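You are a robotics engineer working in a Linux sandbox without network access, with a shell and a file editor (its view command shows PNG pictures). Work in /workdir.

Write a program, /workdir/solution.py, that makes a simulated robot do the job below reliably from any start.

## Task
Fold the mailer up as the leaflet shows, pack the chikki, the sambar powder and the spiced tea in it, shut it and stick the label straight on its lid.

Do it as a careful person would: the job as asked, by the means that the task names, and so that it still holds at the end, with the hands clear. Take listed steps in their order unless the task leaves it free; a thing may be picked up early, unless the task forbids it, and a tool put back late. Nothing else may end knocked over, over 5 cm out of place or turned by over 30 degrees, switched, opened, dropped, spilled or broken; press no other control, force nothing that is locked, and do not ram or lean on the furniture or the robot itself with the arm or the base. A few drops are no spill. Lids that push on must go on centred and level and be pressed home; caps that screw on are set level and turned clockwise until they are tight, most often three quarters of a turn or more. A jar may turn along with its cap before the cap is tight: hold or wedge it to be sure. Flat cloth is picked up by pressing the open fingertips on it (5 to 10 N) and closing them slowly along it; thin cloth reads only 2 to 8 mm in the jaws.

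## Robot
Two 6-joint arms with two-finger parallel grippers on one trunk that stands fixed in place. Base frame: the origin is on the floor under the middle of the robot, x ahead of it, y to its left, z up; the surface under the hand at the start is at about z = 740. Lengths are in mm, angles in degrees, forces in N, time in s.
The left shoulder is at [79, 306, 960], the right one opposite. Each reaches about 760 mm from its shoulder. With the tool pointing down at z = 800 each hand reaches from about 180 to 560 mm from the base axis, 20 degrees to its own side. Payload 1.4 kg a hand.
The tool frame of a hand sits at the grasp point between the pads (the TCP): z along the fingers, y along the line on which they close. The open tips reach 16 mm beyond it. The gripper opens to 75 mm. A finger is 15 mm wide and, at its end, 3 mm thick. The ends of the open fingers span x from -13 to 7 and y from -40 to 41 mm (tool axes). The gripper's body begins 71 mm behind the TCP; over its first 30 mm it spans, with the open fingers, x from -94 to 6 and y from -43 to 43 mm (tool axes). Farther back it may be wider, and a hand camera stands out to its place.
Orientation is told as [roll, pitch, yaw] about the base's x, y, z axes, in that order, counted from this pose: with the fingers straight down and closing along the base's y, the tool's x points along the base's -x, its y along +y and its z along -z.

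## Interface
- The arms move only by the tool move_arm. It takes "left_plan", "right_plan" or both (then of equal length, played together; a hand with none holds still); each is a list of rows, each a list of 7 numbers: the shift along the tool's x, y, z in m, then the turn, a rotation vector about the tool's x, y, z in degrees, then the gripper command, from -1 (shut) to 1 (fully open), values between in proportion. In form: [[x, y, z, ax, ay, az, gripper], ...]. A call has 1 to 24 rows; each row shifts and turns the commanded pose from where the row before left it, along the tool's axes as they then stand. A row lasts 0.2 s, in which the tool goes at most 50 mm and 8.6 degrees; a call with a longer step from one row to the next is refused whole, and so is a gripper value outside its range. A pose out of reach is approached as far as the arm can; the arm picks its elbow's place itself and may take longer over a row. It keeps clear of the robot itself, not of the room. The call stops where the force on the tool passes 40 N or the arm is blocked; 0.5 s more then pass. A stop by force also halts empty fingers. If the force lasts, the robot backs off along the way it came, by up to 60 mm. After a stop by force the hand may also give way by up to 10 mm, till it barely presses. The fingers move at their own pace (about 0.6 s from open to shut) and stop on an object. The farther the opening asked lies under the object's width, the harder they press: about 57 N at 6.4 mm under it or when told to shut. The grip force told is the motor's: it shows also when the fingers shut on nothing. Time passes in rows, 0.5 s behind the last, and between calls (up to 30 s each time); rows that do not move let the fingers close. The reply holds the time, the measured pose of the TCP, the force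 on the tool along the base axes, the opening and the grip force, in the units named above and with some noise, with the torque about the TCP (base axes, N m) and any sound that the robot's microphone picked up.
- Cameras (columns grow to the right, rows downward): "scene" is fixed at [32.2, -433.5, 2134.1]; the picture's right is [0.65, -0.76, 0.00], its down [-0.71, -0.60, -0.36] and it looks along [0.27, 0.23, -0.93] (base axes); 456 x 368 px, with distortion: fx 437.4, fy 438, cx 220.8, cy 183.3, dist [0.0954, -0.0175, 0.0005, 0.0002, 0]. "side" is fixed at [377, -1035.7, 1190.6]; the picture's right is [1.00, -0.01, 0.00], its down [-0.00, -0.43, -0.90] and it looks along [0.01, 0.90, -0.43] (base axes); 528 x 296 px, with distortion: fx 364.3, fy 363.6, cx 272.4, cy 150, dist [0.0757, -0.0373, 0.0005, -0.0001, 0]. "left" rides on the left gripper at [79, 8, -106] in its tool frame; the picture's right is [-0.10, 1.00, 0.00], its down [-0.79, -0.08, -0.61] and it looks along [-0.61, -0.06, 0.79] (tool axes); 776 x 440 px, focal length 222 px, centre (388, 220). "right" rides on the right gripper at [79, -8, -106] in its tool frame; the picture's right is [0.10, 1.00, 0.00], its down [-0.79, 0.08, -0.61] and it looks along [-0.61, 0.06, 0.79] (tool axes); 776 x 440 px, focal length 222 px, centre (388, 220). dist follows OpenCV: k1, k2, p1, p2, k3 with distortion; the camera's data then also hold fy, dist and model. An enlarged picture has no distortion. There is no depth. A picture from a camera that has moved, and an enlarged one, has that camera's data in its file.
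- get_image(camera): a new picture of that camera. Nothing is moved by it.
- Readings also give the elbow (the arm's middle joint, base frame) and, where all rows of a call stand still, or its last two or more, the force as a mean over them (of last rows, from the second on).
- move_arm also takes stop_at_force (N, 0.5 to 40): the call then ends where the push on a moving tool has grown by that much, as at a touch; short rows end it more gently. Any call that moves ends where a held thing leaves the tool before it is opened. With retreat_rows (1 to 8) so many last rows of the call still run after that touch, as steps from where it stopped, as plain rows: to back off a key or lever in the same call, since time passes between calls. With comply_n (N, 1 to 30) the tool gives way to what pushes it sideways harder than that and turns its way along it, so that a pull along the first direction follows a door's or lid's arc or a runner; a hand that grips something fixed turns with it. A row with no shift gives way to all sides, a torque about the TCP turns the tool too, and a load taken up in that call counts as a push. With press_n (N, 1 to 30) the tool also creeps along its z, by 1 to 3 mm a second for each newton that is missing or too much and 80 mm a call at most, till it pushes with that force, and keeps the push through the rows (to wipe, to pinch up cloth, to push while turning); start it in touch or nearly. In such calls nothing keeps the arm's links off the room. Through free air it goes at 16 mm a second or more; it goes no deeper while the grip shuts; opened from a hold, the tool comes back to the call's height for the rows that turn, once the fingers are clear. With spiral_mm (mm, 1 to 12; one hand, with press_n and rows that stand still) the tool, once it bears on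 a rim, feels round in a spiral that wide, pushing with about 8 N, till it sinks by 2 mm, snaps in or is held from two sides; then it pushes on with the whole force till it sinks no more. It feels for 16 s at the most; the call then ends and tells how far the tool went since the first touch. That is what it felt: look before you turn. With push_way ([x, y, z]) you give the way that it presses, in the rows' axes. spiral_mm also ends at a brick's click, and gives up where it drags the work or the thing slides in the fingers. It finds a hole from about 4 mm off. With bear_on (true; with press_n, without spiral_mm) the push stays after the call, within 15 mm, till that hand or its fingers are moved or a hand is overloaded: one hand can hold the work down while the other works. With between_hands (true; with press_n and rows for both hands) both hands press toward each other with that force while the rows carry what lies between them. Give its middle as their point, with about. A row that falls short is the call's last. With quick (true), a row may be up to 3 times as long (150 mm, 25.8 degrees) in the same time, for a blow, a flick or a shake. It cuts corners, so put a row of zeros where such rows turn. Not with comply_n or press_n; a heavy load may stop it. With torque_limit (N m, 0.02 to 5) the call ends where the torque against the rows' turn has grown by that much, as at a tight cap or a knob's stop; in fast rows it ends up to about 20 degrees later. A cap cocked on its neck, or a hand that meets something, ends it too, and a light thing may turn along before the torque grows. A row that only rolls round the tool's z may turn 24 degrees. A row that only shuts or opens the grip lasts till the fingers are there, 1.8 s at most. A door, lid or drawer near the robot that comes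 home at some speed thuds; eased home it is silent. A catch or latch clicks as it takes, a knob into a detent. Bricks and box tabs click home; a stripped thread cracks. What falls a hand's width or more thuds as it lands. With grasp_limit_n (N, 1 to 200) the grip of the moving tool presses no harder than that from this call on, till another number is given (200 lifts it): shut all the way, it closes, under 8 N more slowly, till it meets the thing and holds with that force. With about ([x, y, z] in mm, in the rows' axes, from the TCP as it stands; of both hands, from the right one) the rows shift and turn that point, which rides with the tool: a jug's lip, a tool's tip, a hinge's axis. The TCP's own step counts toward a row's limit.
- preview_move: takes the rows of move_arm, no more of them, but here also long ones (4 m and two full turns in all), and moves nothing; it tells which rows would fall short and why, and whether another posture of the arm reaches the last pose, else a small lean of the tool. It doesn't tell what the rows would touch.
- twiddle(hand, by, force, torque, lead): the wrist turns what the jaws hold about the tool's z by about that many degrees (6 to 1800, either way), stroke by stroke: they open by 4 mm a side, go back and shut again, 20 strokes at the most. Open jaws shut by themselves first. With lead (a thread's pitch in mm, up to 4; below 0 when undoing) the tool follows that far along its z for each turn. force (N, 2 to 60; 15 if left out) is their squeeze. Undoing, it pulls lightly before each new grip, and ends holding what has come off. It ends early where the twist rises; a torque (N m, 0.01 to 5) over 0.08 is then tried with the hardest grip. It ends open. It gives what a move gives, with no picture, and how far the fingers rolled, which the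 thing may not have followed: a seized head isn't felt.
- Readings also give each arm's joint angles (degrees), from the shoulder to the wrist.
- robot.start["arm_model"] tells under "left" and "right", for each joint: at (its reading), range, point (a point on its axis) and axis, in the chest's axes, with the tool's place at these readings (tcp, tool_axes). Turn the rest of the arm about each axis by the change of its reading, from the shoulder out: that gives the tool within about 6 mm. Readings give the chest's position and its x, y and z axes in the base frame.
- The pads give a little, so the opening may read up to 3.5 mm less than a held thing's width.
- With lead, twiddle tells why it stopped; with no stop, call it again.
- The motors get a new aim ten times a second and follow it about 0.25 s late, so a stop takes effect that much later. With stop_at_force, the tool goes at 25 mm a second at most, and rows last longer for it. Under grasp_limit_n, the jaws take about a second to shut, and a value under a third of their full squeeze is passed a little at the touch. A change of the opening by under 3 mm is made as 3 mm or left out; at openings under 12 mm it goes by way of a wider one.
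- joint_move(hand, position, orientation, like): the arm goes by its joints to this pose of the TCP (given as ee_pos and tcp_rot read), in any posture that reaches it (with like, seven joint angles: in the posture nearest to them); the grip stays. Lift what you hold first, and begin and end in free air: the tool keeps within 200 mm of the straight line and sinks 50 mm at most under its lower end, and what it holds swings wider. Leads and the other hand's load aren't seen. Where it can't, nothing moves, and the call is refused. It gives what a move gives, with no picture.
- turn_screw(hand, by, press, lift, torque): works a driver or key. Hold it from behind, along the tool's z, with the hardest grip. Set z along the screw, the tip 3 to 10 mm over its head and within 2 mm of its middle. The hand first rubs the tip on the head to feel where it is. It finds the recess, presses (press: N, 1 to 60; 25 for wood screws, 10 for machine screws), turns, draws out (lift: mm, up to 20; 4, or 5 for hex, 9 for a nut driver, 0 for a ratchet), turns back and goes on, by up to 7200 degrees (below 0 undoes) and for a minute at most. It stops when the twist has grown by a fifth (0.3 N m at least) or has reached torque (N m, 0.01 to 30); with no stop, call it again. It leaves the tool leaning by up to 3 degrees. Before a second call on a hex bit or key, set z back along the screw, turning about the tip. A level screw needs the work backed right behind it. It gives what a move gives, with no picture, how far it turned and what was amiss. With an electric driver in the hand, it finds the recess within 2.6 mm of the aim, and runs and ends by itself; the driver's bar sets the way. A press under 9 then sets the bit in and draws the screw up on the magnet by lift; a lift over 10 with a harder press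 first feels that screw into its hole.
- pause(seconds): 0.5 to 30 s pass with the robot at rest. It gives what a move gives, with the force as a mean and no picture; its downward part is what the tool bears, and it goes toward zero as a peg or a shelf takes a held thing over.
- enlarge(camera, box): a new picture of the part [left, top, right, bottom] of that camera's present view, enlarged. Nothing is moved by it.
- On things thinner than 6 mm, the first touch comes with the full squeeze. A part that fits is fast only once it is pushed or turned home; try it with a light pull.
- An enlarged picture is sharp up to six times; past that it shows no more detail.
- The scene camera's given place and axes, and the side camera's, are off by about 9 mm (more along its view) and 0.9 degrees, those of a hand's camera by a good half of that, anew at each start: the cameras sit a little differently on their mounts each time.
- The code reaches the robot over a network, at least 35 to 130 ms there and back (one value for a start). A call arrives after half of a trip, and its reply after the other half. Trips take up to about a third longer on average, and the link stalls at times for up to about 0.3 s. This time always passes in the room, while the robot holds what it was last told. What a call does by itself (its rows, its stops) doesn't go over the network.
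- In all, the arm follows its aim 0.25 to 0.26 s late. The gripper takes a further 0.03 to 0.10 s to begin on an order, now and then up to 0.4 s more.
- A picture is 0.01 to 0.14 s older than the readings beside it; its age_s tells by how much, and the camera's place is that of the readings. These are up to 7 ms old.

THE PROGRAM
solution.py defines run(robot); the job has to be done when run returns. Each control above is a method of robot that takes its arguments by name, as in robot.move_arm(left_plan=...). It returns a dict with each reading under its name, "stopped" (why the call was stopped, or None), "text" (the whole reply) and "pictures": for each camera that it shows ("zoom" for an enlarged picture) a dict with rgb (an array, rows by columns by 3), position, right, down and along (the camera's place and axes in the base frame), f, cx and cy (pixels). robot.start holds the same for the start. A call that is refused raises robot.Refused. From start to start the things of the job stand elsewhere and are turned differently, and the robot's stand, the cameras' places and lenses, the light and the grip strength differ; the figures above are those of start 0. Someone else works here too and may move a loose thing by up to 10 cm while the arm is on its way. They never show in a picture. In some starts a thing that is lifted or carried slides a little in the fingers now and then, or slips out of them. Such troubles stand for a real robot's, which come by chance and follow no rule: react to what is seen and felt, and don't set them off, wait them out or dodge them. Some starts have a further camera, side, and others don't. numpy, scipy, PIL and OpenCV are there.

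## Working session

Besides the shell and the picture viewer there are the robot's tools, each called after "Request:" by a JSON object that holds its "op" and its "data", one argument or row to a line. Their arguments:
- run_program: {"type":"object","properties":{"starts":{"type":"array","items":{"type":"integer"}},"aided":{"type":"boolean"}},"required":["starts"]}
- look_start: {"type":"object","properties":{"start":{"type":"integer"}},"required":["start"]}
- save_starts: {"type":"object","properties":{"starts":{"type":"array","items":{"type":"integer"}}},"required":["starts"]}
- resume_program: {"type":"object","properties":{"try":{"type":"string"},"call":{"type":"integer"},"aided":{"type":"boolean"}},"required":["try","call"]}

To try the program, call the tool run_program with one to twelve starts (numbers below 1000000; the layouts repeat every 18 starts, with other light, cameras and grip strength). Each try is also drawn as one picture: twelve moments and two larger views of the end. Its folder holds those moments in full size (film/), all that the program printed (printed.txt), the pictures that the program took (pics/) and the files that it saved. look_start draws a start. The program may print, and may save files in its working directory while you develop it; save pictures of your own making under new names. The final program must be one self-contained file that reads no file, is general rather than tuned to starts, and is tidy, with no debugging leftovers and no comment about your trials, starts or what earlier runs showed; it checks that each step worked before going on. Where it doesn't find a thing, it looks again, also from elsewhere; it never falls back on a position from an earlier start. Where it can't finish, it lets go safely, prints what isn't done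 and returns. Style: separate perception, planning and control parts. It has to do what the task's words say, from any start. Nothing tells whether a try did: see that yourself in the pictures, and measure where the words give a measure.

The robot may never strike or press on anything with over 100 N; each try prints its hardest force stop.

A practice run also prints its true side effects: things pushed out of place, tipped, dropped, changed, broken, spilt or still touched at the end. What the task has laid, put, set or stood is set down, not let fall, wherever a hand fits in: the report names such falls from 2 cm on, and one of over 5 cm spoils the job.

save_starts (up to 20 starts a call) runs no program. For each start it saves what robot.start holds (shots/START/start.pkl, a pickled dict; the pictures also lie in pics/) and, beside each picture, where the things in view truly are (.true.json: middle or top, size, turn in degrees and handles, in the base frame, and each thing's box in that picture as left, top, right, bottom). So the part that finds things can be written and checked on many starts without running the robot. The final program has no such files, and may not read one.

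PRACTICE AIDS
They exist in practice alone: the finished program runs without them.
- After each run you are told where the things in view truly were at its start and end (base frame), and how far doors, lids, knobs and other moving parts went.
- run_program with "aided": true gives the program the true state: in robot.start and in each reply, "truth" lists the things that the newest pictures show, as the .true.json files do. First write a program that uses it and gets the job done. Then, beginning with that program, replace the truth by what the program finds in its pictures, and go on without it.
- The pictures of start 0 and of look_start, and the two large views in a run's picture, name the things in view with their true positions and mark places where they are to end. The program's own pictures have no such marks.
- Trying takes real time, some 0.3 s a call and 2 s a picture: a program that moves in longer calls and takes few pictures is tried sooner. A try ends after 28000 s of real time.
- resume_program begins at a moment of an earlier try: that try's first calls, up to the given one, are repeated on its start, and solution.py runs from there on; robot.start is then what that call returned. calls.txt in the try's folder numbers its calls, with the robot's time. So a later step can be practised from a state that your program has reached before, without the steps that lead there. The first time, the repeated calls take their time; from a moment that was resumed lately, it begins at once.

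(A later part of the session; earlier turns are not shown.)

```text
truly, at the start (base frame, mm): mailer middle [360.0, 124.0, 741.0], turned -100.0 degrees; chikki middle [529.0, -251.0, 749.0], turned -88.0 degrees; mailer inside top [364.0, 123.0, 743.0], turned -100.0 degrees; sambar powder middle [586.0, 450.0, 751.0], turned 4.0 degrees; spiced tea middle [407.0, -238.0, 751.0], turned 9.0 degrees; label middle [595.0, -59.0, 815.0], turned -125.0 degrees; mailer left outer wall middle [381.0, 252.0, 741.0], turned to 0.0 degrees (shut 90.0, open 0.0); mailer left wall top middle [387.0, 286.0, 741.0], turned to -0.0 degrees (shut 90.0, open 0.0); mailer left front ear middle [292.0, 258.0, 741.0], turned to 0.0 degrees (shut 90.0, open 0.0); mailer left inner wall middle [393.0, 320.0, 741.0], turned to 0.0 degrees (shut 90.0, open 0.0); mailer left back ear middle [468.0, 228.0, 741.0], turned to 0.0 degrees (shut 90.0, open 0.0); mailer front wall middle [271.0, 138.0, 741.0], turned to 0.0 degrees (shut 90.0, open 0.0); mailer back wall middle [449.0, 109.0, 741.0], turned to -0.0 degrees (shut 90.0, open 0.0); mailer left lid wing middle [556.0, 203.0, 741.0], turned to 0.0 degrees (shut 90.0, open 0.0); mailer lid middle [537.0, 94.0, 741.0], turned to -0.0 degrees (shut 90.0, open 0.0); mailer right outer wall middle [338.0, -5.0, 742.0], turned to 0.0 degrees (shut 90.0, open 0.0)
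truly, at the end (base frame, mm): mailer middle [360.0, 124.0, 741.0], turned -100.0 degrees; chikki middle [529.0, -251.0, 749.0], turned -88.0 degrees; mailer inside top [364.0, 123.0, 743.0], turned -100.0 degrees; sambar powder middle [586.0, 450.0, 751.0], turned 4.0 degrees; spiced tea middle [407.0, -238.0, 751.0], turned 9.0 degrees; label middle [595.0, -59.0, 815.0], turned -125.0 degrees; mailer left wall top middle [387.0, 286.0, 741.0], turned to -0.0 degrees (shut 90.0, open 0.0); mailer left inner wall middle [393.0, 320.0, 741.0], turned to 0.0 degrees (shut 90.0, open 0.0); mailer left outer wall middle [381.0, 252.0, 741.0], turned to 0.0 degrees (shut 90.0, open 0.0); mailer left front ear middle [292.0, 258.0, 741.0], turned to 0.0 degrees (shut 90.0, open 0.0); mailer left back ear middle [468.0, 228.0, 741.0], turned to 0.0 degrees (shut 90.0, open 0.0); mailer front wall middle [271.0, 138.0, 741.0], turned to 0.0 degrees (shut 90.0, open 0.0); mailer back wall middle [449.0, 109.0, 741.0], turned to -0.0 degrees (shut 90.0, open 0.0); mailer left lid wing middle [556.0, 203.0, 741.0], turned to 0.0 degrees (shut 90.0, open 0.0); mailer right inner wall middle [327.0, -73.0, 742.0], turned to 0.0 degrees (shut 90.0, open 0.0); mailer right wall top middle [332.0, -39.0, 742.0], turned to 0.0 degrees (shut 90.0, open 0.0)
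truly, parts that move: mailer left outer wall turns from 90 (shut) to 0 (open) degrees: 0 at the start, 0 to 0 on the way, 0 at the end; mailer left wall top turns from 90 (shut) to 0 (open) degrees: -0 at the start, -0 to -0 on the way, -0 at the end; mailer left front ear turns from 90 (shut) to 0 (open) degrees: 0 at the start, 0 to 0 on the way, 0 at the end; mailer left inner wall turns from 90 (shut) to 0 (open) degrees: 0 at the start, 0 to 0 on the way, 0 at the end; mailer left back ear turns from 90 (shut) to 0 (open) degrees: 0 at the start, 0 to 0 on the way, 0 at the end; mailer front wall turns from 90 (shut) to 0 (open) degrees: 0 at the start, 0 to 0 on the way, 0 at the end; mailer back wall turns from 90 (shut) to 0 (open) degrees: -0 at the start, -0 to -0 on the way, -0 at the end; mailer left lid wing turns from 90 (shut) to 0 (open) degrees: 0 at the start, 0 to 0 on the way, 0 at the end

start 12: the program ran to its end; ended at 9 s after 8 calls; force stops 0; side effects: none; picture: runs/082_start12/film.png
truly, at the start (base frame, mm): mailer middle [461.0, 86.0, 741.0], turned 27.0 degrees; chikki middle [450.0, -237.0, 749.0], turned -107.0 degrees; mailer inside top [459.0, 89.0, 743.0], turned 27.0 degrees; sambar powder middle [554.0, 445.0, 751.0], turned 28.0 degrees; spiced tea middle [365.0, -136.0, 751.0], turned 0.0 degrees; label middle [530.0, -211.0, 815.0], turned -99.0 degrees; mailer left lid wing middle [280.0, 195.0, 741.0], turned to 0.0 degrees (shut 90.0, open 0.0); mailer lid middle [378.0, 245.0, 741.0], turned to -0.0 degrees (shut 90.0, open 0.0); mailer back wall middle [419.0, 166.0, 741.0], turned to -0.0 degrees (shut 90.0, open 0.0); mailer left back ear middle [312.0, 109.0, 741.0], turned to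 0.0 degrees (shut 90.0, open 0.0); mailer tuck flap middle [339.0, 321.0, 741.0], turned to -0.0 degrees (shut 90.0, open 0.0); mailer left outer wall middle [346.0, 26.0, 741.0], turned to -0.0 degrees (shut 90.0, open 0.0); mailer right lid wing middle [476.0, 297.0, 741.0], turned to 0.0 degrees (shut 90.0, open 0.0); mailer left wall top middle [315.0, 10.0, 741.0], turned to 0.0 degrees (shut 90.0, open 0.0); mailer right back ear middle [527.0, 221.0, 741.0], turned to 0.0 degrees (shut 90.0, open 0.0); mailer left inner wall middle [284.0, -6.0, 741.0], turned to 0.0 degrees (shut 90.0, open 0.0)
truly, at the end (base frame, mm): mailer middle [461.0, 86.0, 741.0], turned 27.0 degrees; chikki middle [450.0, -237.0, 749.0], turned -107.0 degrees; mailer inside top [459.0, 89.0, 743.0], turned 27.0 degrees; sambar powder middle [554.0, 445.0, 751.0], turned 28.0 degrees; spiced tea middle [365.0, -136.0, 751.0], turned 0.0 degrees; label middle [530.0, -211.0, 815.0], turned -99.0 degrees; mailer tuck flap middle [339.0, 321.0, 741.0], turned to -0.0 degrees (shut 90.0, open 0.0); mailer lid middle [378.0, 245.0, 741.0], turned to -0.0 degrees (shut 90.0, open 0.0); mailer right lid wing middle [476.0, 297.0, 741.0], turned to 0.0 degrees (shut 90.0, open 0.0); mailer left lid wing middle [280.0, 195.0, 741.0], turned to 0.0 degrees (shut 90.0, open 0.0); mailer back wall middle [419.0, 166.0, 741.0], turned to -0.0 degrees (shut 90.0, open 0.0); mailer right back ear middle [527.0, 221.0, 741.0], turned to 0.0 degrees (shut 90.0, open 0.0); mailer left back ear middle [312.0, 109.0, 741.0], turned to 0.0 degrees (shut 90.0, open 0.0); label feeder middle [567.0, -217.0, 777.0], turned -99.0 degrees; mailer right outer wall middle [576.0, 146.0, 741.0], turned to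 -0.0 degrees (shut 90.0, open 0.0); mailer left front ear middle [395.0, -49.0, 741.0], turned to -0.0 degrees (shut 90.0, open 0.0)
truly, parts that move: mailer left lid wing turns from 90 (shut) to 0 (open) degrees: 0 at the start, 0 to 0 on the way, 0 at the end; mailer lid turns from 90 (shut) to 0 (open) degrees: -0 at the start, -0 to -0 on the way, -0 at the end; mailer back wall turns from 90 (shut) to 0 (open) degrees: -0 at the start, -0 to -0 on the way, -0 at the end; mailer left back ear turns from 90 (shut) to 0 (open) degrees: 0 at the start, 0 to 0 on the way, 0 at the end; mailer tuck flap turns from 90 (shut) to 0 (open) degrees: -0 at the start, -0 to -0 on the way, -0 at the end; mailer left outer wall turns from 90 (shut) to 0 (open) degrees: -0 at the start, -0 to -0 on the way, -0 at the end; mailer right lid wing turns from 90 (shut) to 0 (open) degrees: 0 at the start, 0 to 0 on the way, 0 at the end; mailer left wall top turns from 90 (shut) to 0 (open) degrees: 0 at the start, 0 to 0 on the way, 0 at the end

start 13: the program ran to its end; ended at 9 s after 8 calls; force stops 0; side effects: none; picture: runs/082_start13/film.png
truly, at the start (base frame, mm): mailer middle [480.0, 123.0, 741.0], turned -80.0 degrees; chikki middle [467.0, -385.0, 749.0], turned -79.0 degrees; mailer inside top [484.0, 123.0, 743.0], turned -80.0 degrees; sambar powder middle [532.0, 389.0, 751.0], turned 172.0 degrees; spiced tea middle [414.0, -177.0, 751.0], turned 25.0 degrees; label middle [672.0, -214.0, 815.0], turned -94.0 degrees; mailer right front ear middle [413.0, -12.0, 741.0], turned to -0.0 degrees (shut 90.0, open 0.0); mailer left inner wall middle [446.0, 319.0, 741.0], turned to 0.0 degrees (shut 90.0, open 0.0); mailer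 right inner wall middle [514.0, -74.0, 741.0], turned to 0.0 degrees (shut 90.0, open 0.0); mailer right wall top middle [508.0, -40.0, 741.0], turned to 0.0 degrees (shut 90.0, open 0.0); mailer left wall top middle [452.0, 285.0, 741.0], turned to 0.0 degrees (shut 90.0, open 0.0); mailer right outer wall middle [502.0, -5.0, 741.0], turned to -0.0 degrees (shut 90.0, open 0.0); mailer front wall middle [391.0, 107.0, 741.0], turned to 0.0 degrees (shut 90.0, open 0.0); mailer left front ear middle [372.0, 227.0, 741.0], turned to -0.0 degrees (shut 90.0, open 0.0); mailer left outer wall middle [458.0, 251.0, 741.0], turned to -0.0 degrees (shut 90.0, open 0.0); mailer left back ear middle [547.0, 257.0, 741.0], turned to 0.0 degrees (shut 90.0, open 0.0)
truly, at the end (base frame, mm): mailer middle [480.0, 123.0, 741.0], turned -80.0 degrees; chikki middle [467.0, -385.0, 749.0], turned -79.0 degrees; mailer inside top [484.0, 123.0, 743.0], turned -80.0 degrees; sambar powder middle [532.0, 389.0, 751.0], turned 172.0 degrees; spiced tea middle [414.0, -177.0, 751.0], turned 25.0 degrees; label middle [672.0, -214.0, 815.0], turned -94.0 degrees; mailer left front ear middle [372.0, 227.0, 741.0], turned to -0.0 degrees (shut 90.0, open 0.0); mailer left inner wall middle [446.0, 319.0, 741.0], turned to 0.0 degrees (shut 90.0, open 0.0); mailer left wall top middle [452.0, 285.0, 741.0], turned to 0.0 degrees (shut 90.0, open 0.0); mailer left outer wall middle [458.0, 251.0, 741.0], turned to -0.0 degrees (shut 90.0, open 0.0); mailer front wall middle [391.0, 107.0, 741.0], turned to 0.0 degrees (shut 90.0, open 0.0); mailer left back ear middle [547.0, 257.0, 741.0], turned to 0.0 degrees (shut 90.0, open 0.0); mailer right inner wall middle [514.0, -74.0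, 741.0], turned to 0.0 degrees (shut 90.0, open 0.0); mailer back wall middle [570.0, 138.0, 741.0], turned to -0.0 degrees (shut 90.0, open 0.0); mailer right front ear middle [413.0, -12.0, 741.0], turned to -0.0 degrees (shut 90.0, open 0.0); mailer left lid wing middle [639.0, 262.0, 741.0], turned to 0.0 degrees (shut 90.0, open 0.0)
truly, parts that move: mailer right front ear turns from 90 (shut) to 0 (open) degrees: -0 at the start, -0 to -0 on the way, -0 at the end; mailer left inner wall turns from 90 (shut) to 0 (open) degrees: 0 at the start, 0 to 0 on the way, 0 at the end; mailer right inner wall turns from 90 (shut) to 0 (open) degrees: 0 at the start, 0 to 0 on the way, 0 at the end; mailer right wall top turns from 90 (shut) to 0 (open) degrees: 0 at the start, 0 to 0 on the way, 0 at the end; mailer left wall top turns from 90 (shut) to 0 (open) degrees: 0 at the start, 0 to 0 on the way, 0 at the end; mailer right outer wall turns from 90 (shut) to 0 (open) degrees: -0 at the start, -0 to -0 on the way, -0 at the end; mailer front wall turns from 90 (shut) to 0 (open) degrees: 0 at the start, 0 to 0 on the way, 0 at the end; mailer left front ear turns from 90 (shut) to 0 (open) degrees: -0 at the start, -0 to -0 on the way, -0 at the end

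start 14: the program ran to its end; ended at 9 s after 8 calls; force stops 0; side effects: none; picture: runs/082_start14/film.png
truly, at the start (base frame, mm): mailer middle [255.0, 18.0, 741.0], turned -88.0 degrees; chikki middle [308.0, -394.0, 749.0], turned 10.0 degrees; mailer inside top [259.0, 18.0, 743.0], turned -88.0 degrees; sambar powder middle [368.0, 337.0, 751.0], turned 66.0 degrees; spiced tea middle [561.0, -397.0, 751.0], turned -14.0 degrees; label middle [422.0, -241.0, 815.0], turned -110.0 degrees; mailer back wall middle [345.0, 22.0, 741.0], turned to -0.0 degrees (shut 90.0, open 0.0); mailer front wall middle [165.0, 15.0, 741.0], turned to 0.0 degrees (shut 90.0, open 0.0); mailer left outer wall middle [250.0, 148.0, 741.0], turned to -0.0 degrees (shut 90.0, open 0.0); mailer left back ear middle [339.0, 143.0, 741.0], turned to 0.0 degrees (shut 90.0, open 0.0); mailer right inner wall middle [263.0, -181.0, 741.0], turned to 0.0 degrees (shut 90.0, open 0.0); mailer right outer wall middle [260.0, -112.0, 741.0], turned to -0.0 degrees (shut 90.0, open 0.0); mailer right back ear middle [349.0, -99.0, 741.0], turned to 0.0 degrees (shut 90.0, open 0.0); mailer left front ear middle [161.0, 136.0, 741.0], turned to -0.0 degrees (shut 90.0, open 0.0); mailer left wall top middle [248.0, 183.0, 741.0], turned to 0.0 degrees (shut 90.0, open 0.0); label feeder middle [458.0, -254.0, 777.0], turned -110.0 degrees
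truly, at the end (base frame, mm): mailer middle [255.0, 18.0, 741.0], turned -88.0 degrees; chikki middle [308.0, -394.0, 749.0], turned 10.0 degrees; mailer inside top [259.0, 18.0, 743.0], turned -88.0 degrees; sambar powder middle [368.0, 337.0, 751.0], turned 66.0 degrees; spiced tea middle [561.0, -397.0, 751.0], turned -14.0 degrees; label middle [422.0, -241.0, 815.0], turned -110.0 degrees; label feeder middle [458.0, -254.0, 777.0], turned -110.0 degrees; mailer right inner wall middle [263.0, -181.0, 741.0], turned to 0.0 degrees (shut 90.0, open 0.0); mailer left inner wall middle [247.0, 217.0, 741.0], turned to 0.0 degrees (shut 90.0, open 0.0); mailer left back ear middle [339.0, 143.0, 741.0], turned to 0.0 degrees (shut 90.0, open 0.0); mailer left wall top middle [248.0, 183.0, 741.0], turned to 0.0 degrees (shut 90.0, open 0.0); mailer right wall top middle [261.0, -147.0, 741.0], turned to 0.0 degrees (shut 90.0, open 0.0); mailer left lid wing middle [431.0, 135.0, 741.0], turned to 0.0 degrees (shut 90.0, open 0.0); mailer right back ear middle [349.0, -99.0, 741.0], turned to 0.0 degrees (shut 90.0, open 0.0); mailer left outer wall middle [250.0, 148.0, 741.0], turned to -0.0 degrees (shut 90.0, open 0.0); mailer right outer wall middle [260.0, -112.0, 741.0], turned to -0.0 degrees (shut 90.0, open 0.0)
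truly, parts that move: mailer back wall turns from 90 (shut) to 0 (open) degrees: -0 at the start, -0 to -0 on the way, -0 at the end; mailer front wall turns from 90 (shut) to 0 (open) degrees: 0 at the start, 0 to 0 on the way, 0 at the end; mailer left outer wall turns from 90 (shut) to 0 (open) degrees: -0 at the start, -0 to -0 on the way, -0 at the end; mailer left back ear turns from 90 (shut) to 0 (open) degrees: 0 at the start, 0 to 0 on the way, 0 at the end; mailer right inner wall turns from 90 (shut) to 0 (open) degrees: 0 at the start, 0 to 0 on the way, 0 at the end; mailer right outer wall turns from 90 (shut) to 0 (open) degrees: -0 at the start, -0 to -0 on the way, -0 at the end; mailer right back ear turns from 90 (shut) to 0 (open) degrees: 0 at the start, 0 to 0 on the way, 0 at the end; mailer left front ear turns from 90 (shut) to 0 (open) degrees: -0 at the start, -0 to -0 on the way, -0 at the end

start 15: the program ran to its end; ended at 9 s after 8 calls; force stops 0; side effects: none; picture: runs/082_start15/film.png
truly, at the start (base frame, mm): mailer middle [444.0, 128.0, 741.0], turned -117.0 degrees; chikki middle [377.0, -312.0, 749.0], turned 164.0 degrees; mailer inside top [448.0, 127.0, 743.0], turned -117.0 degrees; sambar powder middle [583.0, 437.0, 751.0], turned -77.0 degrees; spiced tea middle [447.0, -220.0, 751.0], turned 79.0 degrees; label middle [679.0, -191.0, 815.0], turned -108.0 degrees; mailer right front ear middle [310.0, 60.0, 741.0], turned to -0.0 degrees (shut 90.0, open 0.0); mailer front wall middle [363.0, 169.0, 741.0], turned to 0.0 degrees (shut 90.0, open 0.0); mailer right outer wall middle [385.0, 12.0, 741.0], turned to -0.0 degrees (shut 90.0, open 0.0); mailer right wall top middle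 [370.0, -19.0, 741.0], turned to 0.0 degrees (shut 90.0, open 0.0); mailer right inner wall middle [354.0, -49.0, 741.0], turned to 0.0 degrees (shut 90.0, open 0.0); mailer left front ear middle [419.0, 277.0, 741.0], turned to -0.0 degrees (shut 90.0, open 0.0); mailer right back ear middle [469.0, -20.0, 741.0], turned to 0.0 degrees (shut 90.0, open 0.0); mailer back wall middle [525.0, 88.0, 741.0], turned to -0.0 degrees (shut 90.0, open 0.0); mailer left outer wall middle [502.0, 245.0, 741.0], turned to -0.0 degrees (shut 90.0, open 0.0); mailer left wall top middle [518.0, 276.0, 741.0], turned to 0.0 degrees (shut 90.0, open 0.0)
truly, at the end (base frame, mm): mailer middle [444.0, 128.0, 741.0], turned -117.0 degrees; chikki middle [377.0, -312.0, 749.0], turned 164.0 degrees; mailer inside top [448.0, 127.0, 743.0], turned -117.0 degrees; sambar powder middle [583.0, 437.0, 751.0], turned -77.0 degrees; spiced tea middle [447.0, -220.0, 751.0], turned 79.0 degrees; label middle [679.0, -191.0, 815.0], turned -108.0 degrees; mailer left front ear middle [419.0, 277.0, 741.0], turned to -0.0 degrees (shut 90.0, open 0.0); mailer front wall middle [363.0, 169.0, 741.0], turned to 0.0 degrees (shut 90.0, open 0.0); mailer left outer wall middle [502.0, 245.0, 741.0], turned to -0.0 degrees (shut 90.0, open 0.0); mailer left wall top middle [518.0, 276.0, 741.0], turned to 0.0 degrees (shut 90.0, open 0.0); mailer left inner wall middle [534.0, 306.0, 741.0], turned to 0.0 degrees (shut 90.0, open 0.0); mailer right front ear middle [310.0, 60.0, 741.0], turned to -0.0 degrees (shut 90.0, open 0.0); mailer left back ear middle [578.0, 197.0, 741.0], turned to 0.0 degrees (shut 90.0, open 0.0); mailer right inner wall middle [354.0, -49.0, 741.0], turned to 0.0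 degrees (shut 90.0, open 0.0); mailer back wall middle [525.0, 88.0, 741.0], turned to -0.0 degrees (shut 90.0, open 0.0); mailer right wall top middle [370.0, -19.0, 741.0], turned to 0.0 degrees (shut 90.0, open 0.0)
truly, parts that move: mailer right front ear turns from 90 (shut) to 0 (open) degrees: -0 at the start, -0 to -0 on the way, -0 at the end; mailer front wall turns from 90 (shut) to 0 (open) degrees: 0 at the start, 0 to 0 on the way, 0 at the end; mailer right outer wall turns from 90 (shut) to 0 (open) degrees: -0 at the start, -0 to -0 on the way, -0 at the end; mailer right wall top turns from 90 (shut) to 0 (open) degrees: 0 at the start, 0 to 0 on the way, 0 at the end; mailer right inner wall turns from 90 (shut) to 0 (open) degrees: 0 at the start, 0 to 0 on the way, 0 at the end; mailer left front ear turns from 90 (shut) to 0 (open) degrees: -0 at the start, -0 to -0 on the way, -0 at the end; mailer right back ear turns from 90 (shut) to 0 (open) degrees: 0 at the start, 0 to 0 on the way, 0 at the end; mailer back wall turns from 90 (shut) to 0 (open) degrees: -0 at the start, -0 to -0 on the way, -0 at the end

start 16: the program ran to its end; ended at 8 s after 8 calls; force stops 0; side effects: none; picture: runs/082_start16/film.png
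truly, at the start (base frame, mm): mailer middle [331.0, 86.0, 741.0], turned -53.0 degrees; chikki middle [584.0, -456.0, 749.0], turned 71.0 degrees; mailer inside top [335.0, 88.0, 743.0], turned -53.0 degrees; sambar powder middle [335.0, 400.0, 751.0], turned 62.0 degrees; spiced tea middle [352.0, -316.0, 751.0], turned -145.0 degrees; label middle [495.0, -246.0, 815.0], turned -94.0 degrees; mailer front wall middle [260.0, 32.0, 741.0], turned to 0.0 degrees (shut 90.0, open 0.0); label feeder middle [533.0, -248.0, 777.0], turned -94.0 degrees; mailer left front ear middle [187.0, 129.0, 741.0], turned to -0.0 degrees (shut 90.0, open 0.0); mailer left outer wall middle [253.0, 190.0, 741.0], turned to -0.0 degrees (shut 90.0, open 0.0); mailer left wall top middle [232.0, 217.0, 741.0], turned to 0.0 degrees (shut 90.0, open 0.0); mailer back wall middle [404.0, 141.0, 741.0], turned to -0.0 degrees (shut 90.0, open 0.0); mailer left back ear middle [330.0, 236.0, 741.0], turned to 0.0 degrees (shut 90.0, open 0.0); mailer right front ear middle [333.0, -64.0, 741.0], turned to -0.0 degrees (shut 90.0, open 0.0); mailer left inner wall middle [211.0, 245.0, 741.0], turned to 0.0 degrees (shut 90.0, open 0.0); mailer right inner wall middle [452.0, -73.0, 741.0], turned to 0.0 degrees (shut 90.0, open 0.0)
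truly, at the end (base frame, mm): mailer middle [331.0, 86.0, 741.0], turned -53.0 degrees; chikki middle [584.0, -456.0, 749.0], turned 71.0 degrees; mailer inside top [335.0, 88.0, 743.0], turned -53.0 degrees; sambar powder middle [335.0, 400.0, 751.0], turned 62.0 degrees; spiced tea middle [352.0, -316.0, 751.0], turned -145.0 degrees; label middle [495.0, -246.0, 815.0], turned -94.0 degrees; mailer left lid wing middle [409.0, 283.0, 741.0], turned to 0.0 degrees (shut 90.0, open 0.0); mailer left back ear middle [330.0, 236.0, 741.0], turned to 0.0 degrees (shut 90.0, open 0.0); label feeder middle [533.0, -248.0, 777.0], turned -94.0 degrees; mailer left wall top middle [232.0, 217.0, 741.0], turned to 0.0 degrees (shut 90.0, open 0.0); mailer lid middle [475.0, 194.0, 741.0], turned to -0.0 degrees (shut 90.0, open 0.0); mailer left outer wall middle [253.0, 190.0, 741.0], turned to -0.0 degrees (shut 90.0, open 0.0); mailer left inner wall middle [211.0, 245.0, 741.0], turned to 0.0 degrees (shut 90.0, open 0.0); mailer back wall middle [404.0, 141.0, 741.0], turned to -0.0 degrees (shut 90.0, open 0.0); mailer tuck flap middle [543.0, 246.0, 741.0], turned to -0.0 degrees (shut 90.0, open 0.0); mailer right front ear middle [333.0, -64.0, 741.0], turned to -0.0 degrees (shut 90.0, open 0.0)
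truly, parts that move: mailer front wall turns from 90 (shut) to 0 (open) degrees: 0 at the start, 0 to 0 on the way, 0 at the end; mailer left front ear turns from 90 (shut) to 0 (open) degrees: -0 at the start, -0 to -0 on the way, -0 at the end; mailer left outer wall turns from 90 (shut) to 0 (open) degrees: -0 at the start, -0 to -0 on the way, -0 at the end; mailer left wall top turns from 90 (shut) to 0 (open) degrees: 0 at the start, 0 to 0 on the way, 0 at the end; mailer back wall turns from 90 (shut) to 0 (open) degrees: -0 at the start, -0 to -0 on the way, -0 at the end; mailer left back ear turns from 90 (shut) to 0 (open) degrees: 0 at the start, 0 to 0 on the way, 0 at the end; mailer right front ear turns from 90 (shut) to 0 (open) degrees: -0 at the start, -0 to -0 on the way, -0 at the end; mailer left inner wall turns from 90 (shut) to 0 (open) degrees: 0 at the start, 0 to 0 on the way, 0 at the end
```

```bash
cd /workdir; cat runs/082_start0/log.txt | head -60; ls runs/082_start0; cat runs/082_start0/printed.txt | head -30
```

```text
== #0 t0 cpu1 survey
    #4 look L True q0.69/423 d [-121.3   21.3   -5.3] E(416 -67 -79) T(430 -55 -78 t0) 
    #4 look R True q0.76/400 d [  5.1 -12.7   1.5] E(419 -62 -78) T(430 -55 -78 t0) 
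    #8 look L True q0.76/443 d [ 5.6 -0.5 -0.3] E(418 -62 -78) T(430 -55 -78 t0) 
    #8 look R True q0.84/450 d [-0.4 -1.5 -0.6] E(419 -61 -77) T(430 -55 -78 t0) 
    find True sambar powder (375 276 74) sambar T(387 283 751 y-107 t0)
    find True chikki (461 -543 17) chikki T(466 -539 749 y-163 t0)
    find True spiced tea (392 -356 51) spiced T(400 -350 751 y-130 t0)
CRASH 143, in run
    STEPS[left_to_do[0]](crew)
    ~~~~~~~~~~~~~~~~~~~~^^^^^^
  File "solution.py", line 3070, in find_everything
    crew.ensure("finding the things", lambda: crew.scene.surveyed, lambda: survey(crew), 2)
    ~~~~~~~~~~~^^^^^^^^^^^^^^^^^^^^^^^^^^^^^^^^^^^^^^^^^^^^^^^^^^^^^^^^^^^^^^^^^^^^^^^^^^^^
  File "solution.py", line 2496, in ensure
    self.attempt(what, action)
    ~~~~~~~~~~~~^^^^^^^^^^^^^^
  File "solution.py", line 2486, in attempt
    action()
    ~~~~~~^^
  File "solution.py", line 3070, in <lambda>
    crew.ensure("finding the things", lambda: crew.scene.surveyed, lambda: survey(crew), 2)
                                                                           ~~~~~~^^^^^^
  File "solution.py", line 3202, in g
    r=f(*a,**k)
  File "solution.py", line 3202, in g
    r=f(*a,**k)
  File "solution.py", line 2537, in survey
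    missing = scene.find_things(shots, CARTONS) if len(shots) > 2 else ["things"]
              ~~~~~~~~~~~~~~~~~^^^^^^^^^^^^^^^^
  File "solution.py", line 1089, in find_things
    return missing + ["label"] * (share < 0.2)
                     ~~~~~~~~~~^~~~~~~~~~~~~~~
TypeError: can't multiply sequence by non-int of type 'numpy.bool'

END #8 t8 cpu3 E(419 -61 -77) T(430 -55 -78 t0)  label T(577 -318 815 y-78 t0) sambar T(387 283 751 y-107 t0) chikki T(466 -539 749 y-163 t0) spiced T(400 -350 751 y-130 t0)
calls.txt
data.pkl
film
film.png
log.txt
look_0004_l.jpg
look_0004_r.jpg
look_0008_l.jpg
look_0008_r.jpg
pics
printed.txt
solution.py
```

```bash
cd /workdir; wc -l parts/* dev/log.py; cat parts/38_scene.py; cat dev/log.py
```

```text
   118 parts/10_geometry.py
    77 parts/15_mailer.py
   113 parts/20_kinematics.py
    49 parts/25_shapes.py
   104 parts/30_camera.py
   101 parts/32_sketch.py
   160 parts/34_belief.py
   185 parts/36_things.py
   215 parts/38_scene.py
   118 parts/40_room.py
   152 parts/42_aims.py
   552 parts/44_manoeuvres.py
   180 parts/46_layout.py
   132 parts/50_control.py
   264 parts/55_crew.py
   198 parts/60_things.py
   180 parts/62_walls.py
   155 parts/64_lid.py
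    97 parts/70_job.py
    96 dev/log.py
  3246 total


# ============================================================================
# Perception: the whole scene, kept up to date by looks
# ============================================================================

class Shot:
    """A picture of a hand's camera, with the arm's posture at the time."""

    def __init__(self, picture, hand):
        self.view, self.hand = View(picture), hand
        self.q = hand.linkage.solve(camera_pose(picture) @ inverse(hand.errors.mount))[0]

    def camera(self):
        return self.hand.errors.true_tcp(self.q) @ self.hand.errors.true_mount()

    def colours(self):
        return Colours(self.view, self.camera())


class Scene:
    """The mailer's pose and crease angles, the other things, and the arms' own errors."""

    def __init__(self, robot, hands):
        self.robot, self.hands = robot, hands
        self.belief = Belief([hand.errors for hand in hands])
        self.frame, self.angles, self.palettes = np.eye(4), {}, {}
        self.ground = self.feeder = self.leaflet = self.label = None
        self.surveyed = False
        self.cartons, self.packed = {}, {}  # blocks on the table; blocks in the box, in its frame
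        self.place_mailer(pose((400, 40, 740), rot(EZ * -90)), 300, 90)

    def fixed(self):
        """The blocks that stay where they are: the feeder with its label's free end, then the leaflet."""
        if self.feeder is None:
            return []
        return [Block(self.feeder @ pose((0, -15, 0)), FEEDER + (4, 34, 4))] + [self.leaflet] * bool(self.leaflet)

    def blocks(self, but=None):
        return self.fixed() + [block for name, block in self.cartons.items() if name != but]

    def publish(self):
        self.frame[:] = self.belief.frame
        self.angles.update(self.belief.angles)
        for hand in self.hands:
            hand.rebase()

    def place_mailer(self, frame, shift, turn):
        self.belief.assume([0, 1, 3], [*frame[:2, 3], heading(frame[:, 0])], [shift, shift, turn])
        self.publish()

    def expect(self, angles, spread, shift=2.0):
        """Takes in what a manoeuvre should have done, and that it may have shifted the mailer."""
        for name, angle in angles.items():
            self.belief.expect(name, angle, spread)
        self.belief.loosen(shift, shift / 2.5)
        self.publish()

    def expect_lid(self, back, slope, others):
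        """Takes in what a hand that holds the lid tells: roughly the back wall's angle, better the lid's own slope."""
        belief, indices = self.belief, [self.belief.index(name) for name in ("back", "lid")]
        belief.assume(indices, [back, slope - back], [8, 10])
        belief.observe(lambda: vec(belief.values[indices].sum()), vec(slope), 3.0, indices)
        self.expect({"base": 1, "front": self.angles["front"], **others}, 4, 1.5)

    def snap(self, hand):
        shot = Shot(self.robot.get_image(camera=hand.name)["pictures"][hand.name], hand)
        view, hand.q = shot.view, shot.q
        self.belief.new_posture(hand.errors, shot.q)
        into_view = inverse(shot.camera())
        for each in self.hands:
            view.hide(apply(into_view, each.balls()), RADII)
        if hand in self.palettes:
            view.table, view.card = self.palettes[hand]
        else:
            seen = apply(into_view, np.mgrid[300:600:8, -450:450:8, 740:741].reshape(3, -1).T)
            view.learn_table(view.at(view.project(seen[view.shows(seen)])))
        return shot

    # ---- the mailer

    def trial(self, shot, start, prepare, rounds=8, scatter=None):
        """A fit from a changed belief: its evidence, its quality, its number of edge points, and its state."""
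        belief = self.belief
        belief.values[:], belief.covariance = start[0], start[1].copy()
        prepare()
        fit = Fit(belief, shot.view, shot.hand.errors, shot.camera)
        fit.learn_card()
        if scatter is not None:
            fit.scatter(scatter)
        fit.refine(1 if scatter is None else 0.6, rounds)
        matches = fit.sketch().matches()
        fit.accept()
        return ((matches - 0.4).sum(), matches.sum() / (len(matches) + 5), len(matches),
                (belief.values.copy(), belief.covariance))

    def fit(self, shot, guesses=()):
        """Fits the mailer to a shot; tells whether it was found, or None if too little of it should show.

        guesses: other crease angles that a manoeuvre may have left, if it failed.
        """
        belief, chance = self.belief, np.random.default_rng(0)
        start = belief.values.copy(), belief.covariance.copy()

        def suppose(guess):
            for name, angle in guess.items():
                belief.expect(name, angle, 8)

        def loosen():
            local = belief.part[shot.hand.errors][Errors.LOCAL]
            belief.loosen(5, 1.5, [1] + [6] * (len(NAMES) - 1))
            belief.covariance[local, local] += vec(0.5, 0.5, 0.5, 2, 2, 2) ** 2

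        def seek():
            place = Fit(belief, shot.view, shot.hand.errors, shot.camera).locate(belief.values[3] + np.r_[-36:37:4], 130)
            belief.assume([0, 1, 3], place, [12, 12, 4])

        _, quality, count, state = best = self.trial(shot, start, lambda: None)
        if guesses:
            other = max((self.trial(shot, start, lambda: suppose(guess)) for guess in guesses), key=first)
            _, quality, count, state = other if other[0] > best[0] + 4 else best
        for index, prepare in enumerate([loosen, seek] + [loosen] * 6):
            if quality > (0.55 if index else 0.68) or count < 30:
                break
            _, better, points, found = self.trial(shot, start, prepare, 14, chance if index > 1 else None)
            if better - 0.12 > quality and points > count / 2:
                quality, state = better - 0.12, found
        belief.values[:], belief.covariance = state if quality > 0.38 else start
        self.publish()
        self.quality, self.points = quality, count
        return None if count < 60 and quality <= 0.38 else quality > 0.38

    def seek_mailer(self, shots, yaws, reach):
        """Finds the mailer anew in shots from above; tells whether it did."""
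        belief = self.belief
        start = belief.values.copy(), belief.covariance.copy()
        for lead in shots:
            belief.values[:], belief.covariance = start[0], start[1].copy()
            place = Fit(belief, lead.view, lead.hand.errors, lead.camera).locate(yaws, reach)
            belief.assume([0, 1, 3], place, [25, 25, 5])
            if all(self.fit(shot) for shot in sorted(shots, key=lambda shot: shot is not lead)):
                for shot in shots:
                    self.palettes.setdefault(shot.hand, (shot.view.table, shot.view.card))
                return True
        belief.values[:], belief.covariance = start
        self.publish()
        return False

    def look(self, hand, guesses=()):
        """Brings all up to date from a hand's camera; tells as fit does."""
        self.shot = shot = self.snap(hand)
        self.belief.loosen(0.3, 0.1, [0.2] + [1.2] * (len(NAMES) - 1))
        found = self.fit(shot, guesses)
        if self.ground is not None:
            self.watch_things(shot.colours())
        return found

    def learn_fingertips(self, hand, shots):
        """Sets a camera's place on its hand right by where the open fingertips show."""
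        view, tips = shots[0].view, [(5.7, side * 39.5, 16) for side in SIDES]

        def pixels():
            return view.project(apply(inverse(hand.errors.true_mount()), tips)).ravel()

        seen = find_fingertips([shot.view for shot in shots], pixels().reshape(2, 2)).ravel()
        off = (seen - pixels()).reshape(2, 2)
        if np.abs(off[0] - off[1]).max() < 9:
            self.belief.observe(pixels, seen, 0.7, self.belief.part[hand.errors][Errors.MOUNT])
            self.publish()

    # ---- the other things

    def find_things(self, shots, names):
        """Maps the table, and finds the feeder, the leaflet and these cartons; tells what it didn't find."""
        sights, missing = [shot.colours() for shot in shots], []
        self.ground = Ground(sights, self.frame[2, 3])
        self.feeder, share = self.ground.feeder(sights)
        self.leaflet = self.ground.leaflet(sights, (self.feeder @ LABEL_ON_FEEDER)[:3, 3])
        for name in names:
            if not self.find_carton(sights, name):
                missing.append(name)
        return missing + ["label"] * (share < 0.2)

    def find_carton(self, sights, name, near=None, tumbled=False):
        block, share = self.ground.carton(sights, name, near, tumbled)
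        if share > 0.22:
            self.cartons[name] = block
        return share > 0.22

    def watch_things(self, sight):
        """Seeks each thing anew where bare table shows in its place."""
        def gone(block):
            spots = apply(block.frame, (CORNERS * (0.5, 0.5, 0) + EZ * 0.7) * block.size)
            return sight.at(spots, sight.like["table"]).mean() > 0.4

        for name, block in list(self.cartons.items()):
            if gone(block):
                self.find_carton([sight], name, block.frame[:3, 3])
        if gone(Block(self.feeder, FEEDER)):
            frame, share = self.ground.feeder([sight], self.feeder[:3, 3])
            self.feeder = frame if share > 0.35 else self.feeder

    def sharpen_carton(self, name):
        """Fits a carton to the last shot, which is from near by; tells whether it shows there."""
        sight, block = self.shot.colours(), self.cartons[name]
        frame, _, share = fit_outlines([Outline(sight, sight.evidence(name), block.size)], block.frame, 8, 12)
        if share > 0.3:
            self.cartons[name] = Block(frame, block.size)
        return share > 0.3

    def find_label(self, frame, shift=6, turn=5):
        """The pose of the label, lying flat near this one, in the last shot; and how well it shows."""
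        sight = self.shot.colours()
        found, _, share = fit_outlines([Outline(sight, sight.whiteness(frame), LABEL)], frame, shift, turn)
        return found, share


# ---------------------------------------------------------------- development logging
import pickle, time, traceback
np.set_printoptions(precision=1,suppress=True,linewidth=200)
LOGF=open('log.txt','w'); DATA=[]; TANG={}; TRUE={}; CREW=[None]; RB=[None]; FAKE=False; STOP_AFTER=None
def P(*a): print(*a,file=LOGF,flush=True)
_print=print
def print(*a,**k):
    _print(*a,**k)
    if not k: _print('!!! #%d'%RB[0].n,*a,file=LOGF,flush=True)
TNAMES={'mailer front wall':'front','mailer back wall':'back','mailer lid':'lid','mailer tuck flap':'flap'}
for s_,w_ in ((1,'right'),(-1,'left')):
    TNAMES.update({f'mailer {w_} front ear':('front ear',s_),f'mailer {w_} back ear':('back ear',s_),f'mailer {w_} outer wall':('outer',s_),f'mailer {w_} wall top':('top',s_),f'mailer {w_} inner wall':('inner',s_),f'mailer {w_} lid wing':('wing',s_),f'mailer {w_} wing':('wing',s_)})
def short(k): return k if isinstance(k,str) else ''.join(str(w)[0] for w in k[0].split())+('+-'[k[1]<0] if k[0]!='thing' else str(k[1]))
def xyz(F): return '(%.0f %.0f %.0f)'%(F[0,3],F[1,3],heading(F[:,0]))
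class Count:
    def __init__(s,robot): s.r,s.n,s.start,s.Refused,s.clock=robot,0,robot.start,robot.Refused,0; s.upd(robot.start)
    def upd(s,r):
        s.clock=r.get('clock',s.clock)
        for t in r.get('truth',[]):
            TRUE[t['name']]=t
            if t['name'] in TNAMES and 'now' in t: TANG[TNAMES[t['name']]]=t['now']
    def __getattr__(s,k):
        def f(**a):
            s.n+=1; r=getattr(s.r,k)(**a); s.upd(r)
            if r.get('stopped'): P('#%d'%s.n,'STOP',k,[x for x in a if 'plan' in x],r['stopped'][:150])
            for l in r.get('text','').split('\n'):
                if 'heard' in l or 'now the measured' in l: P('#%d'%s.n,'TEXT',l[:150])
            return r
        return f
def shape(names=None):
    c=CREW[0]; t=TRUE.get('mailer'); o='E'+xyz(c.frame)+(' T(%.0f %.0f %.0f t%s)'%(*t['centre'][:2],t['yaw'],t['tilt']) if t else '')
    return o+' '+' '.join('%s=%d/%d'%(short(k),round(v),round(TANG.get(k,0))) for k,v in c.angles.items() if (k in names if names is not None else abs(v)>2.5 or abs(TANG.get(k,0))>2.5) or abs(v-TANG.get(k,v))>7)
def thing(n):
    t=TRUE.get(n); return '%s T(%.0f %.0f %.0f y%.0f t%s)'%(n[:6],*t['centre'],t['yaw'],t.get('tilt')) if t else ''
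def brief(v):
    if isinstance(v,tuple): return '('+','.join(map(brief,v))+')'
    if isinstance(v,np.ndarray) and v.shape==(3,3): return 't%d>%d,c%d'%(round(np.degrees(np.arccos(np.clip(-v[2,2],-1,1)))),round(heading(-v[:,2])),round(heading(v[:,0])))
    if isinstance(v,np.ndarray) and v.shape==(4,4): return xyz(v)
    return str(v)
def limits(m,F,blocks,other):
    o=[]
    for a,ch in m.stages():
        q,mar=m.hand.errors.reading_for(a.into(F).tcp); d=Room(F,{**m.angles,**ch},blocks,other,m.touched).eases(arm_balls(m.hand.errors,q,a.gap),m.working); lim=Linkage.LIMITS
        j=np.minimum(q-lim[:,0],lim[:,1]-q); d['J%d'%(j.argmin()+1) if j.min()<=mar+0.01 else 'reach']=(mar-3)/11; n=min(d,key=d.get); o.append('%.1f%s'%(d[n],short(n)))
    return ' '.join(o)
def wrap_(owner,name,after=None,before=None):
    f=getattr(owner,name) if owner else globals()[name]
    def g(*a,**k):
        if before: before(*a,**k)
        r=f(*a,**k)
        if after: after(r,*a,**k)
        return r
    setattr(owner,name,g) if owner else globals().__setitem__(name,g)
def arg(x): return x.name[0].upper() if isinstance(x,Hand) else short(x) if isinstance(x,(str,tuple)) and len(x) and isinstance(x[0],str) else type(x).__name__ if isinstance(x,Manoeuvre) else ''
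for n_ in 'survey calibrate seek_carton pick_up set_down shove drag start_panel fold_front fold_back fold_ear raise_side roll_side seat_side fold_on_lid roll_wing shut_lid take_label lay_label smooth_label stick_label'.split():
    wrap_(None,n_,before=lambda c,*a,n=n_,**k:P('== #%d t%.0f cpu%.0f'%(RB[0].n,RB[0].clock,time.process_time()),n,*[arg(x) for x in a]),
          after=lambda r,c,*a,n=n_,**k:P('   ->',*([thing('label')] if 'label' in n else [thing(x) for x in CARTONS] if n in('pick_up','set_down','seek_carton') else [shape()])))
wrap_(None,'survey',after=lambda r,c:P('   things',*['%s%s %s'%(n[:6],xyz(b.frame),thing(n)) for n,b in c.scene.cartons.items()],'feeder',xyz(c.scene.feeder),thing('label feeder'),'edge',xyz(c.scene.ground.edge),'leaflet',c.scene.leaflet and xyz(c.scene.leaflet.frame)))
wrap_(None,'choose_place',after=lambda r,st,*a:P('   place',xyz(r),*['%s%s %.2f'%(type(m).__name__[:6],m.hand.name[0].upper(),e) for x in st for e,m in [best_of(x,r,a[3])] if e<0.6]))
wrap_(None,'plan_shove',after=lambda r,h,F,*a:P('   plan_shove',r and (xyz(F@r[0].move),[(n.spot[:2],brief(n.variant)) for n in r])))
wrap_(None,'best_of',after=lambda r,ms,F,bl:isinstance(r[1],Carry) and P('   carry',r[1].hand.name[0].upper(),'%.2f'%r[0],brief(r[1].variant),limits(r[1],F,bl,None)))
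wrap_(None,'route',after=lambda r,*a,**k:r[1]<12 and P('   route room %.0f'%r[1],len(r[0])))
wrap_(Crew,'choose',after=lambda r,c,m,o=None:P('   choose',type(m).__name__,m.hand.name[0].upper(),'%.2f'%r,brief(m.variant),limits(m,c.frame,c.scene.blocks(),o) if r<0.6 else ''))
wrap_(Crew,'recover',after=lambda r,c:P('   recovered',shape()))
wrap_(Crew,'park',before=lambda c,h,*a:P('   park',h.name[0].upper()))
wrap_(Crew,'__init__',after=lambda r,c,*a:CREW.__setitem__(0,c))
wrap_(Crew,'grip',after=lambda r,c,h,*a,**k:P('   #%d grip %.1f'%(RB[0].n,h.gap)))
def went(r,c,h,*aims,**k):
    e=c.miss(h,aims[-1]); F=h.force@c.frame[:3,:3]
    P('     #%d go %s'%(RB[0].n,h.name[0].upper()),aims[-1].place,'e',e,'trim',h.trim,'F',F,'g%.1f'%h.gap,' '.join('%s=%d'%(short(k),round(v)) for k,v in TANG.items() if abs(v-LAST.get(k,0))>1.5)); LAST.update({k:v for k,v in TANG.items() if abs(v-LAST.get(k,0))>1.5})
LAST={}
wrap_(Crew,'go',after=went)
def before_fit(s,shot,guesses=()):
    DATA.append(dict(n=RB[0].n,cam=shot.hand.name,values=s.belief.values.copy(),cov=np.float32(s.belief.covariance),postures=[h.errors.posture for h in s.hands],q=[h.q for h in s.hands],gaps=[h.gap for h in s.hands],palettes={h.name:v for h,v in s.palettes.items()},guesses=list(guesses),ang=dict(TANG),truth=dict(TRUE)))
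    s.was=apply(inverse(s.frame)@shot.hand.tcp,(0,0,16))
def after_fit(r,s,shot,guesses=()):
    P('    #%d look %s %s q%.2f/%d'%(RB[0].n,shot.hand.name[0].upper(),r,s.quality,s.points),'d',apply(inverse(s.frame)@shot.hand.tcp,(0,0,16))-s.was,shape(guesses[0] if guesses else ()))
    sk=Fit(s.belief,shot.view,shot.hand.errors,shot.camera).sketch(); im=np.clip(shot.view.rgb,0,255).astype(np.uint8).copy()
    for p,q in zip(sk.pixels,sk.matches()): cv2.circle(im,(int(p[0]*4),int(p[1]*4)),4,(0,255,0) if q>.4 else (255,0,0),-1,shift=2)
    cv2.putText(im,'%d %s %.2f'%(RB[0].n,shot.hand.name,s.quality),(5,430),0,0.6,(255,255,0),2); cv2.imwrite('look_%04d_%s.jpg'%(RB[0].n,shot.hand.name[0]),im[...,::-1])
wrap_(Scene,'fit',after=after_fit,before=before_fit)
wrap_(Scene,'find_carton',after=lambda r,s,sg,n,*a,**k:P('    find',r,n,xyz(s.cartons[n].frame) if r else '',thing(n)))
wrap_(Scene,'sharpen_carton',after=lambda r,s,n:P('    sharpen',r,xyz(s.cartons[n].frame),thing(n)))
wrap_(Scene,'find_label',after=lambda r,s,*a:P('    label %.2f'%r[1],xyz(r[0]),thing('label')))
_run=run
class Halt(Exception): pass
def run(robot):
    RB[0]=Count(robot)
    if STOP_AFTER:
        for k in list(STEPS)[STOP_AFTER:]: del STEPS[k]
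    try: _run(RB[0])
    except Exception: P('CRASH',traceback.format_exc()[-1200:])
    P('END #%d t%.0f cpu%.0f'%(RB[0].n,RB[0].clock,time.process_time()),shape(),thing('label'),*[thing(x) for x in CARTONS])
    pickle.dump(DATA,open('data.pkl','wb'))
```

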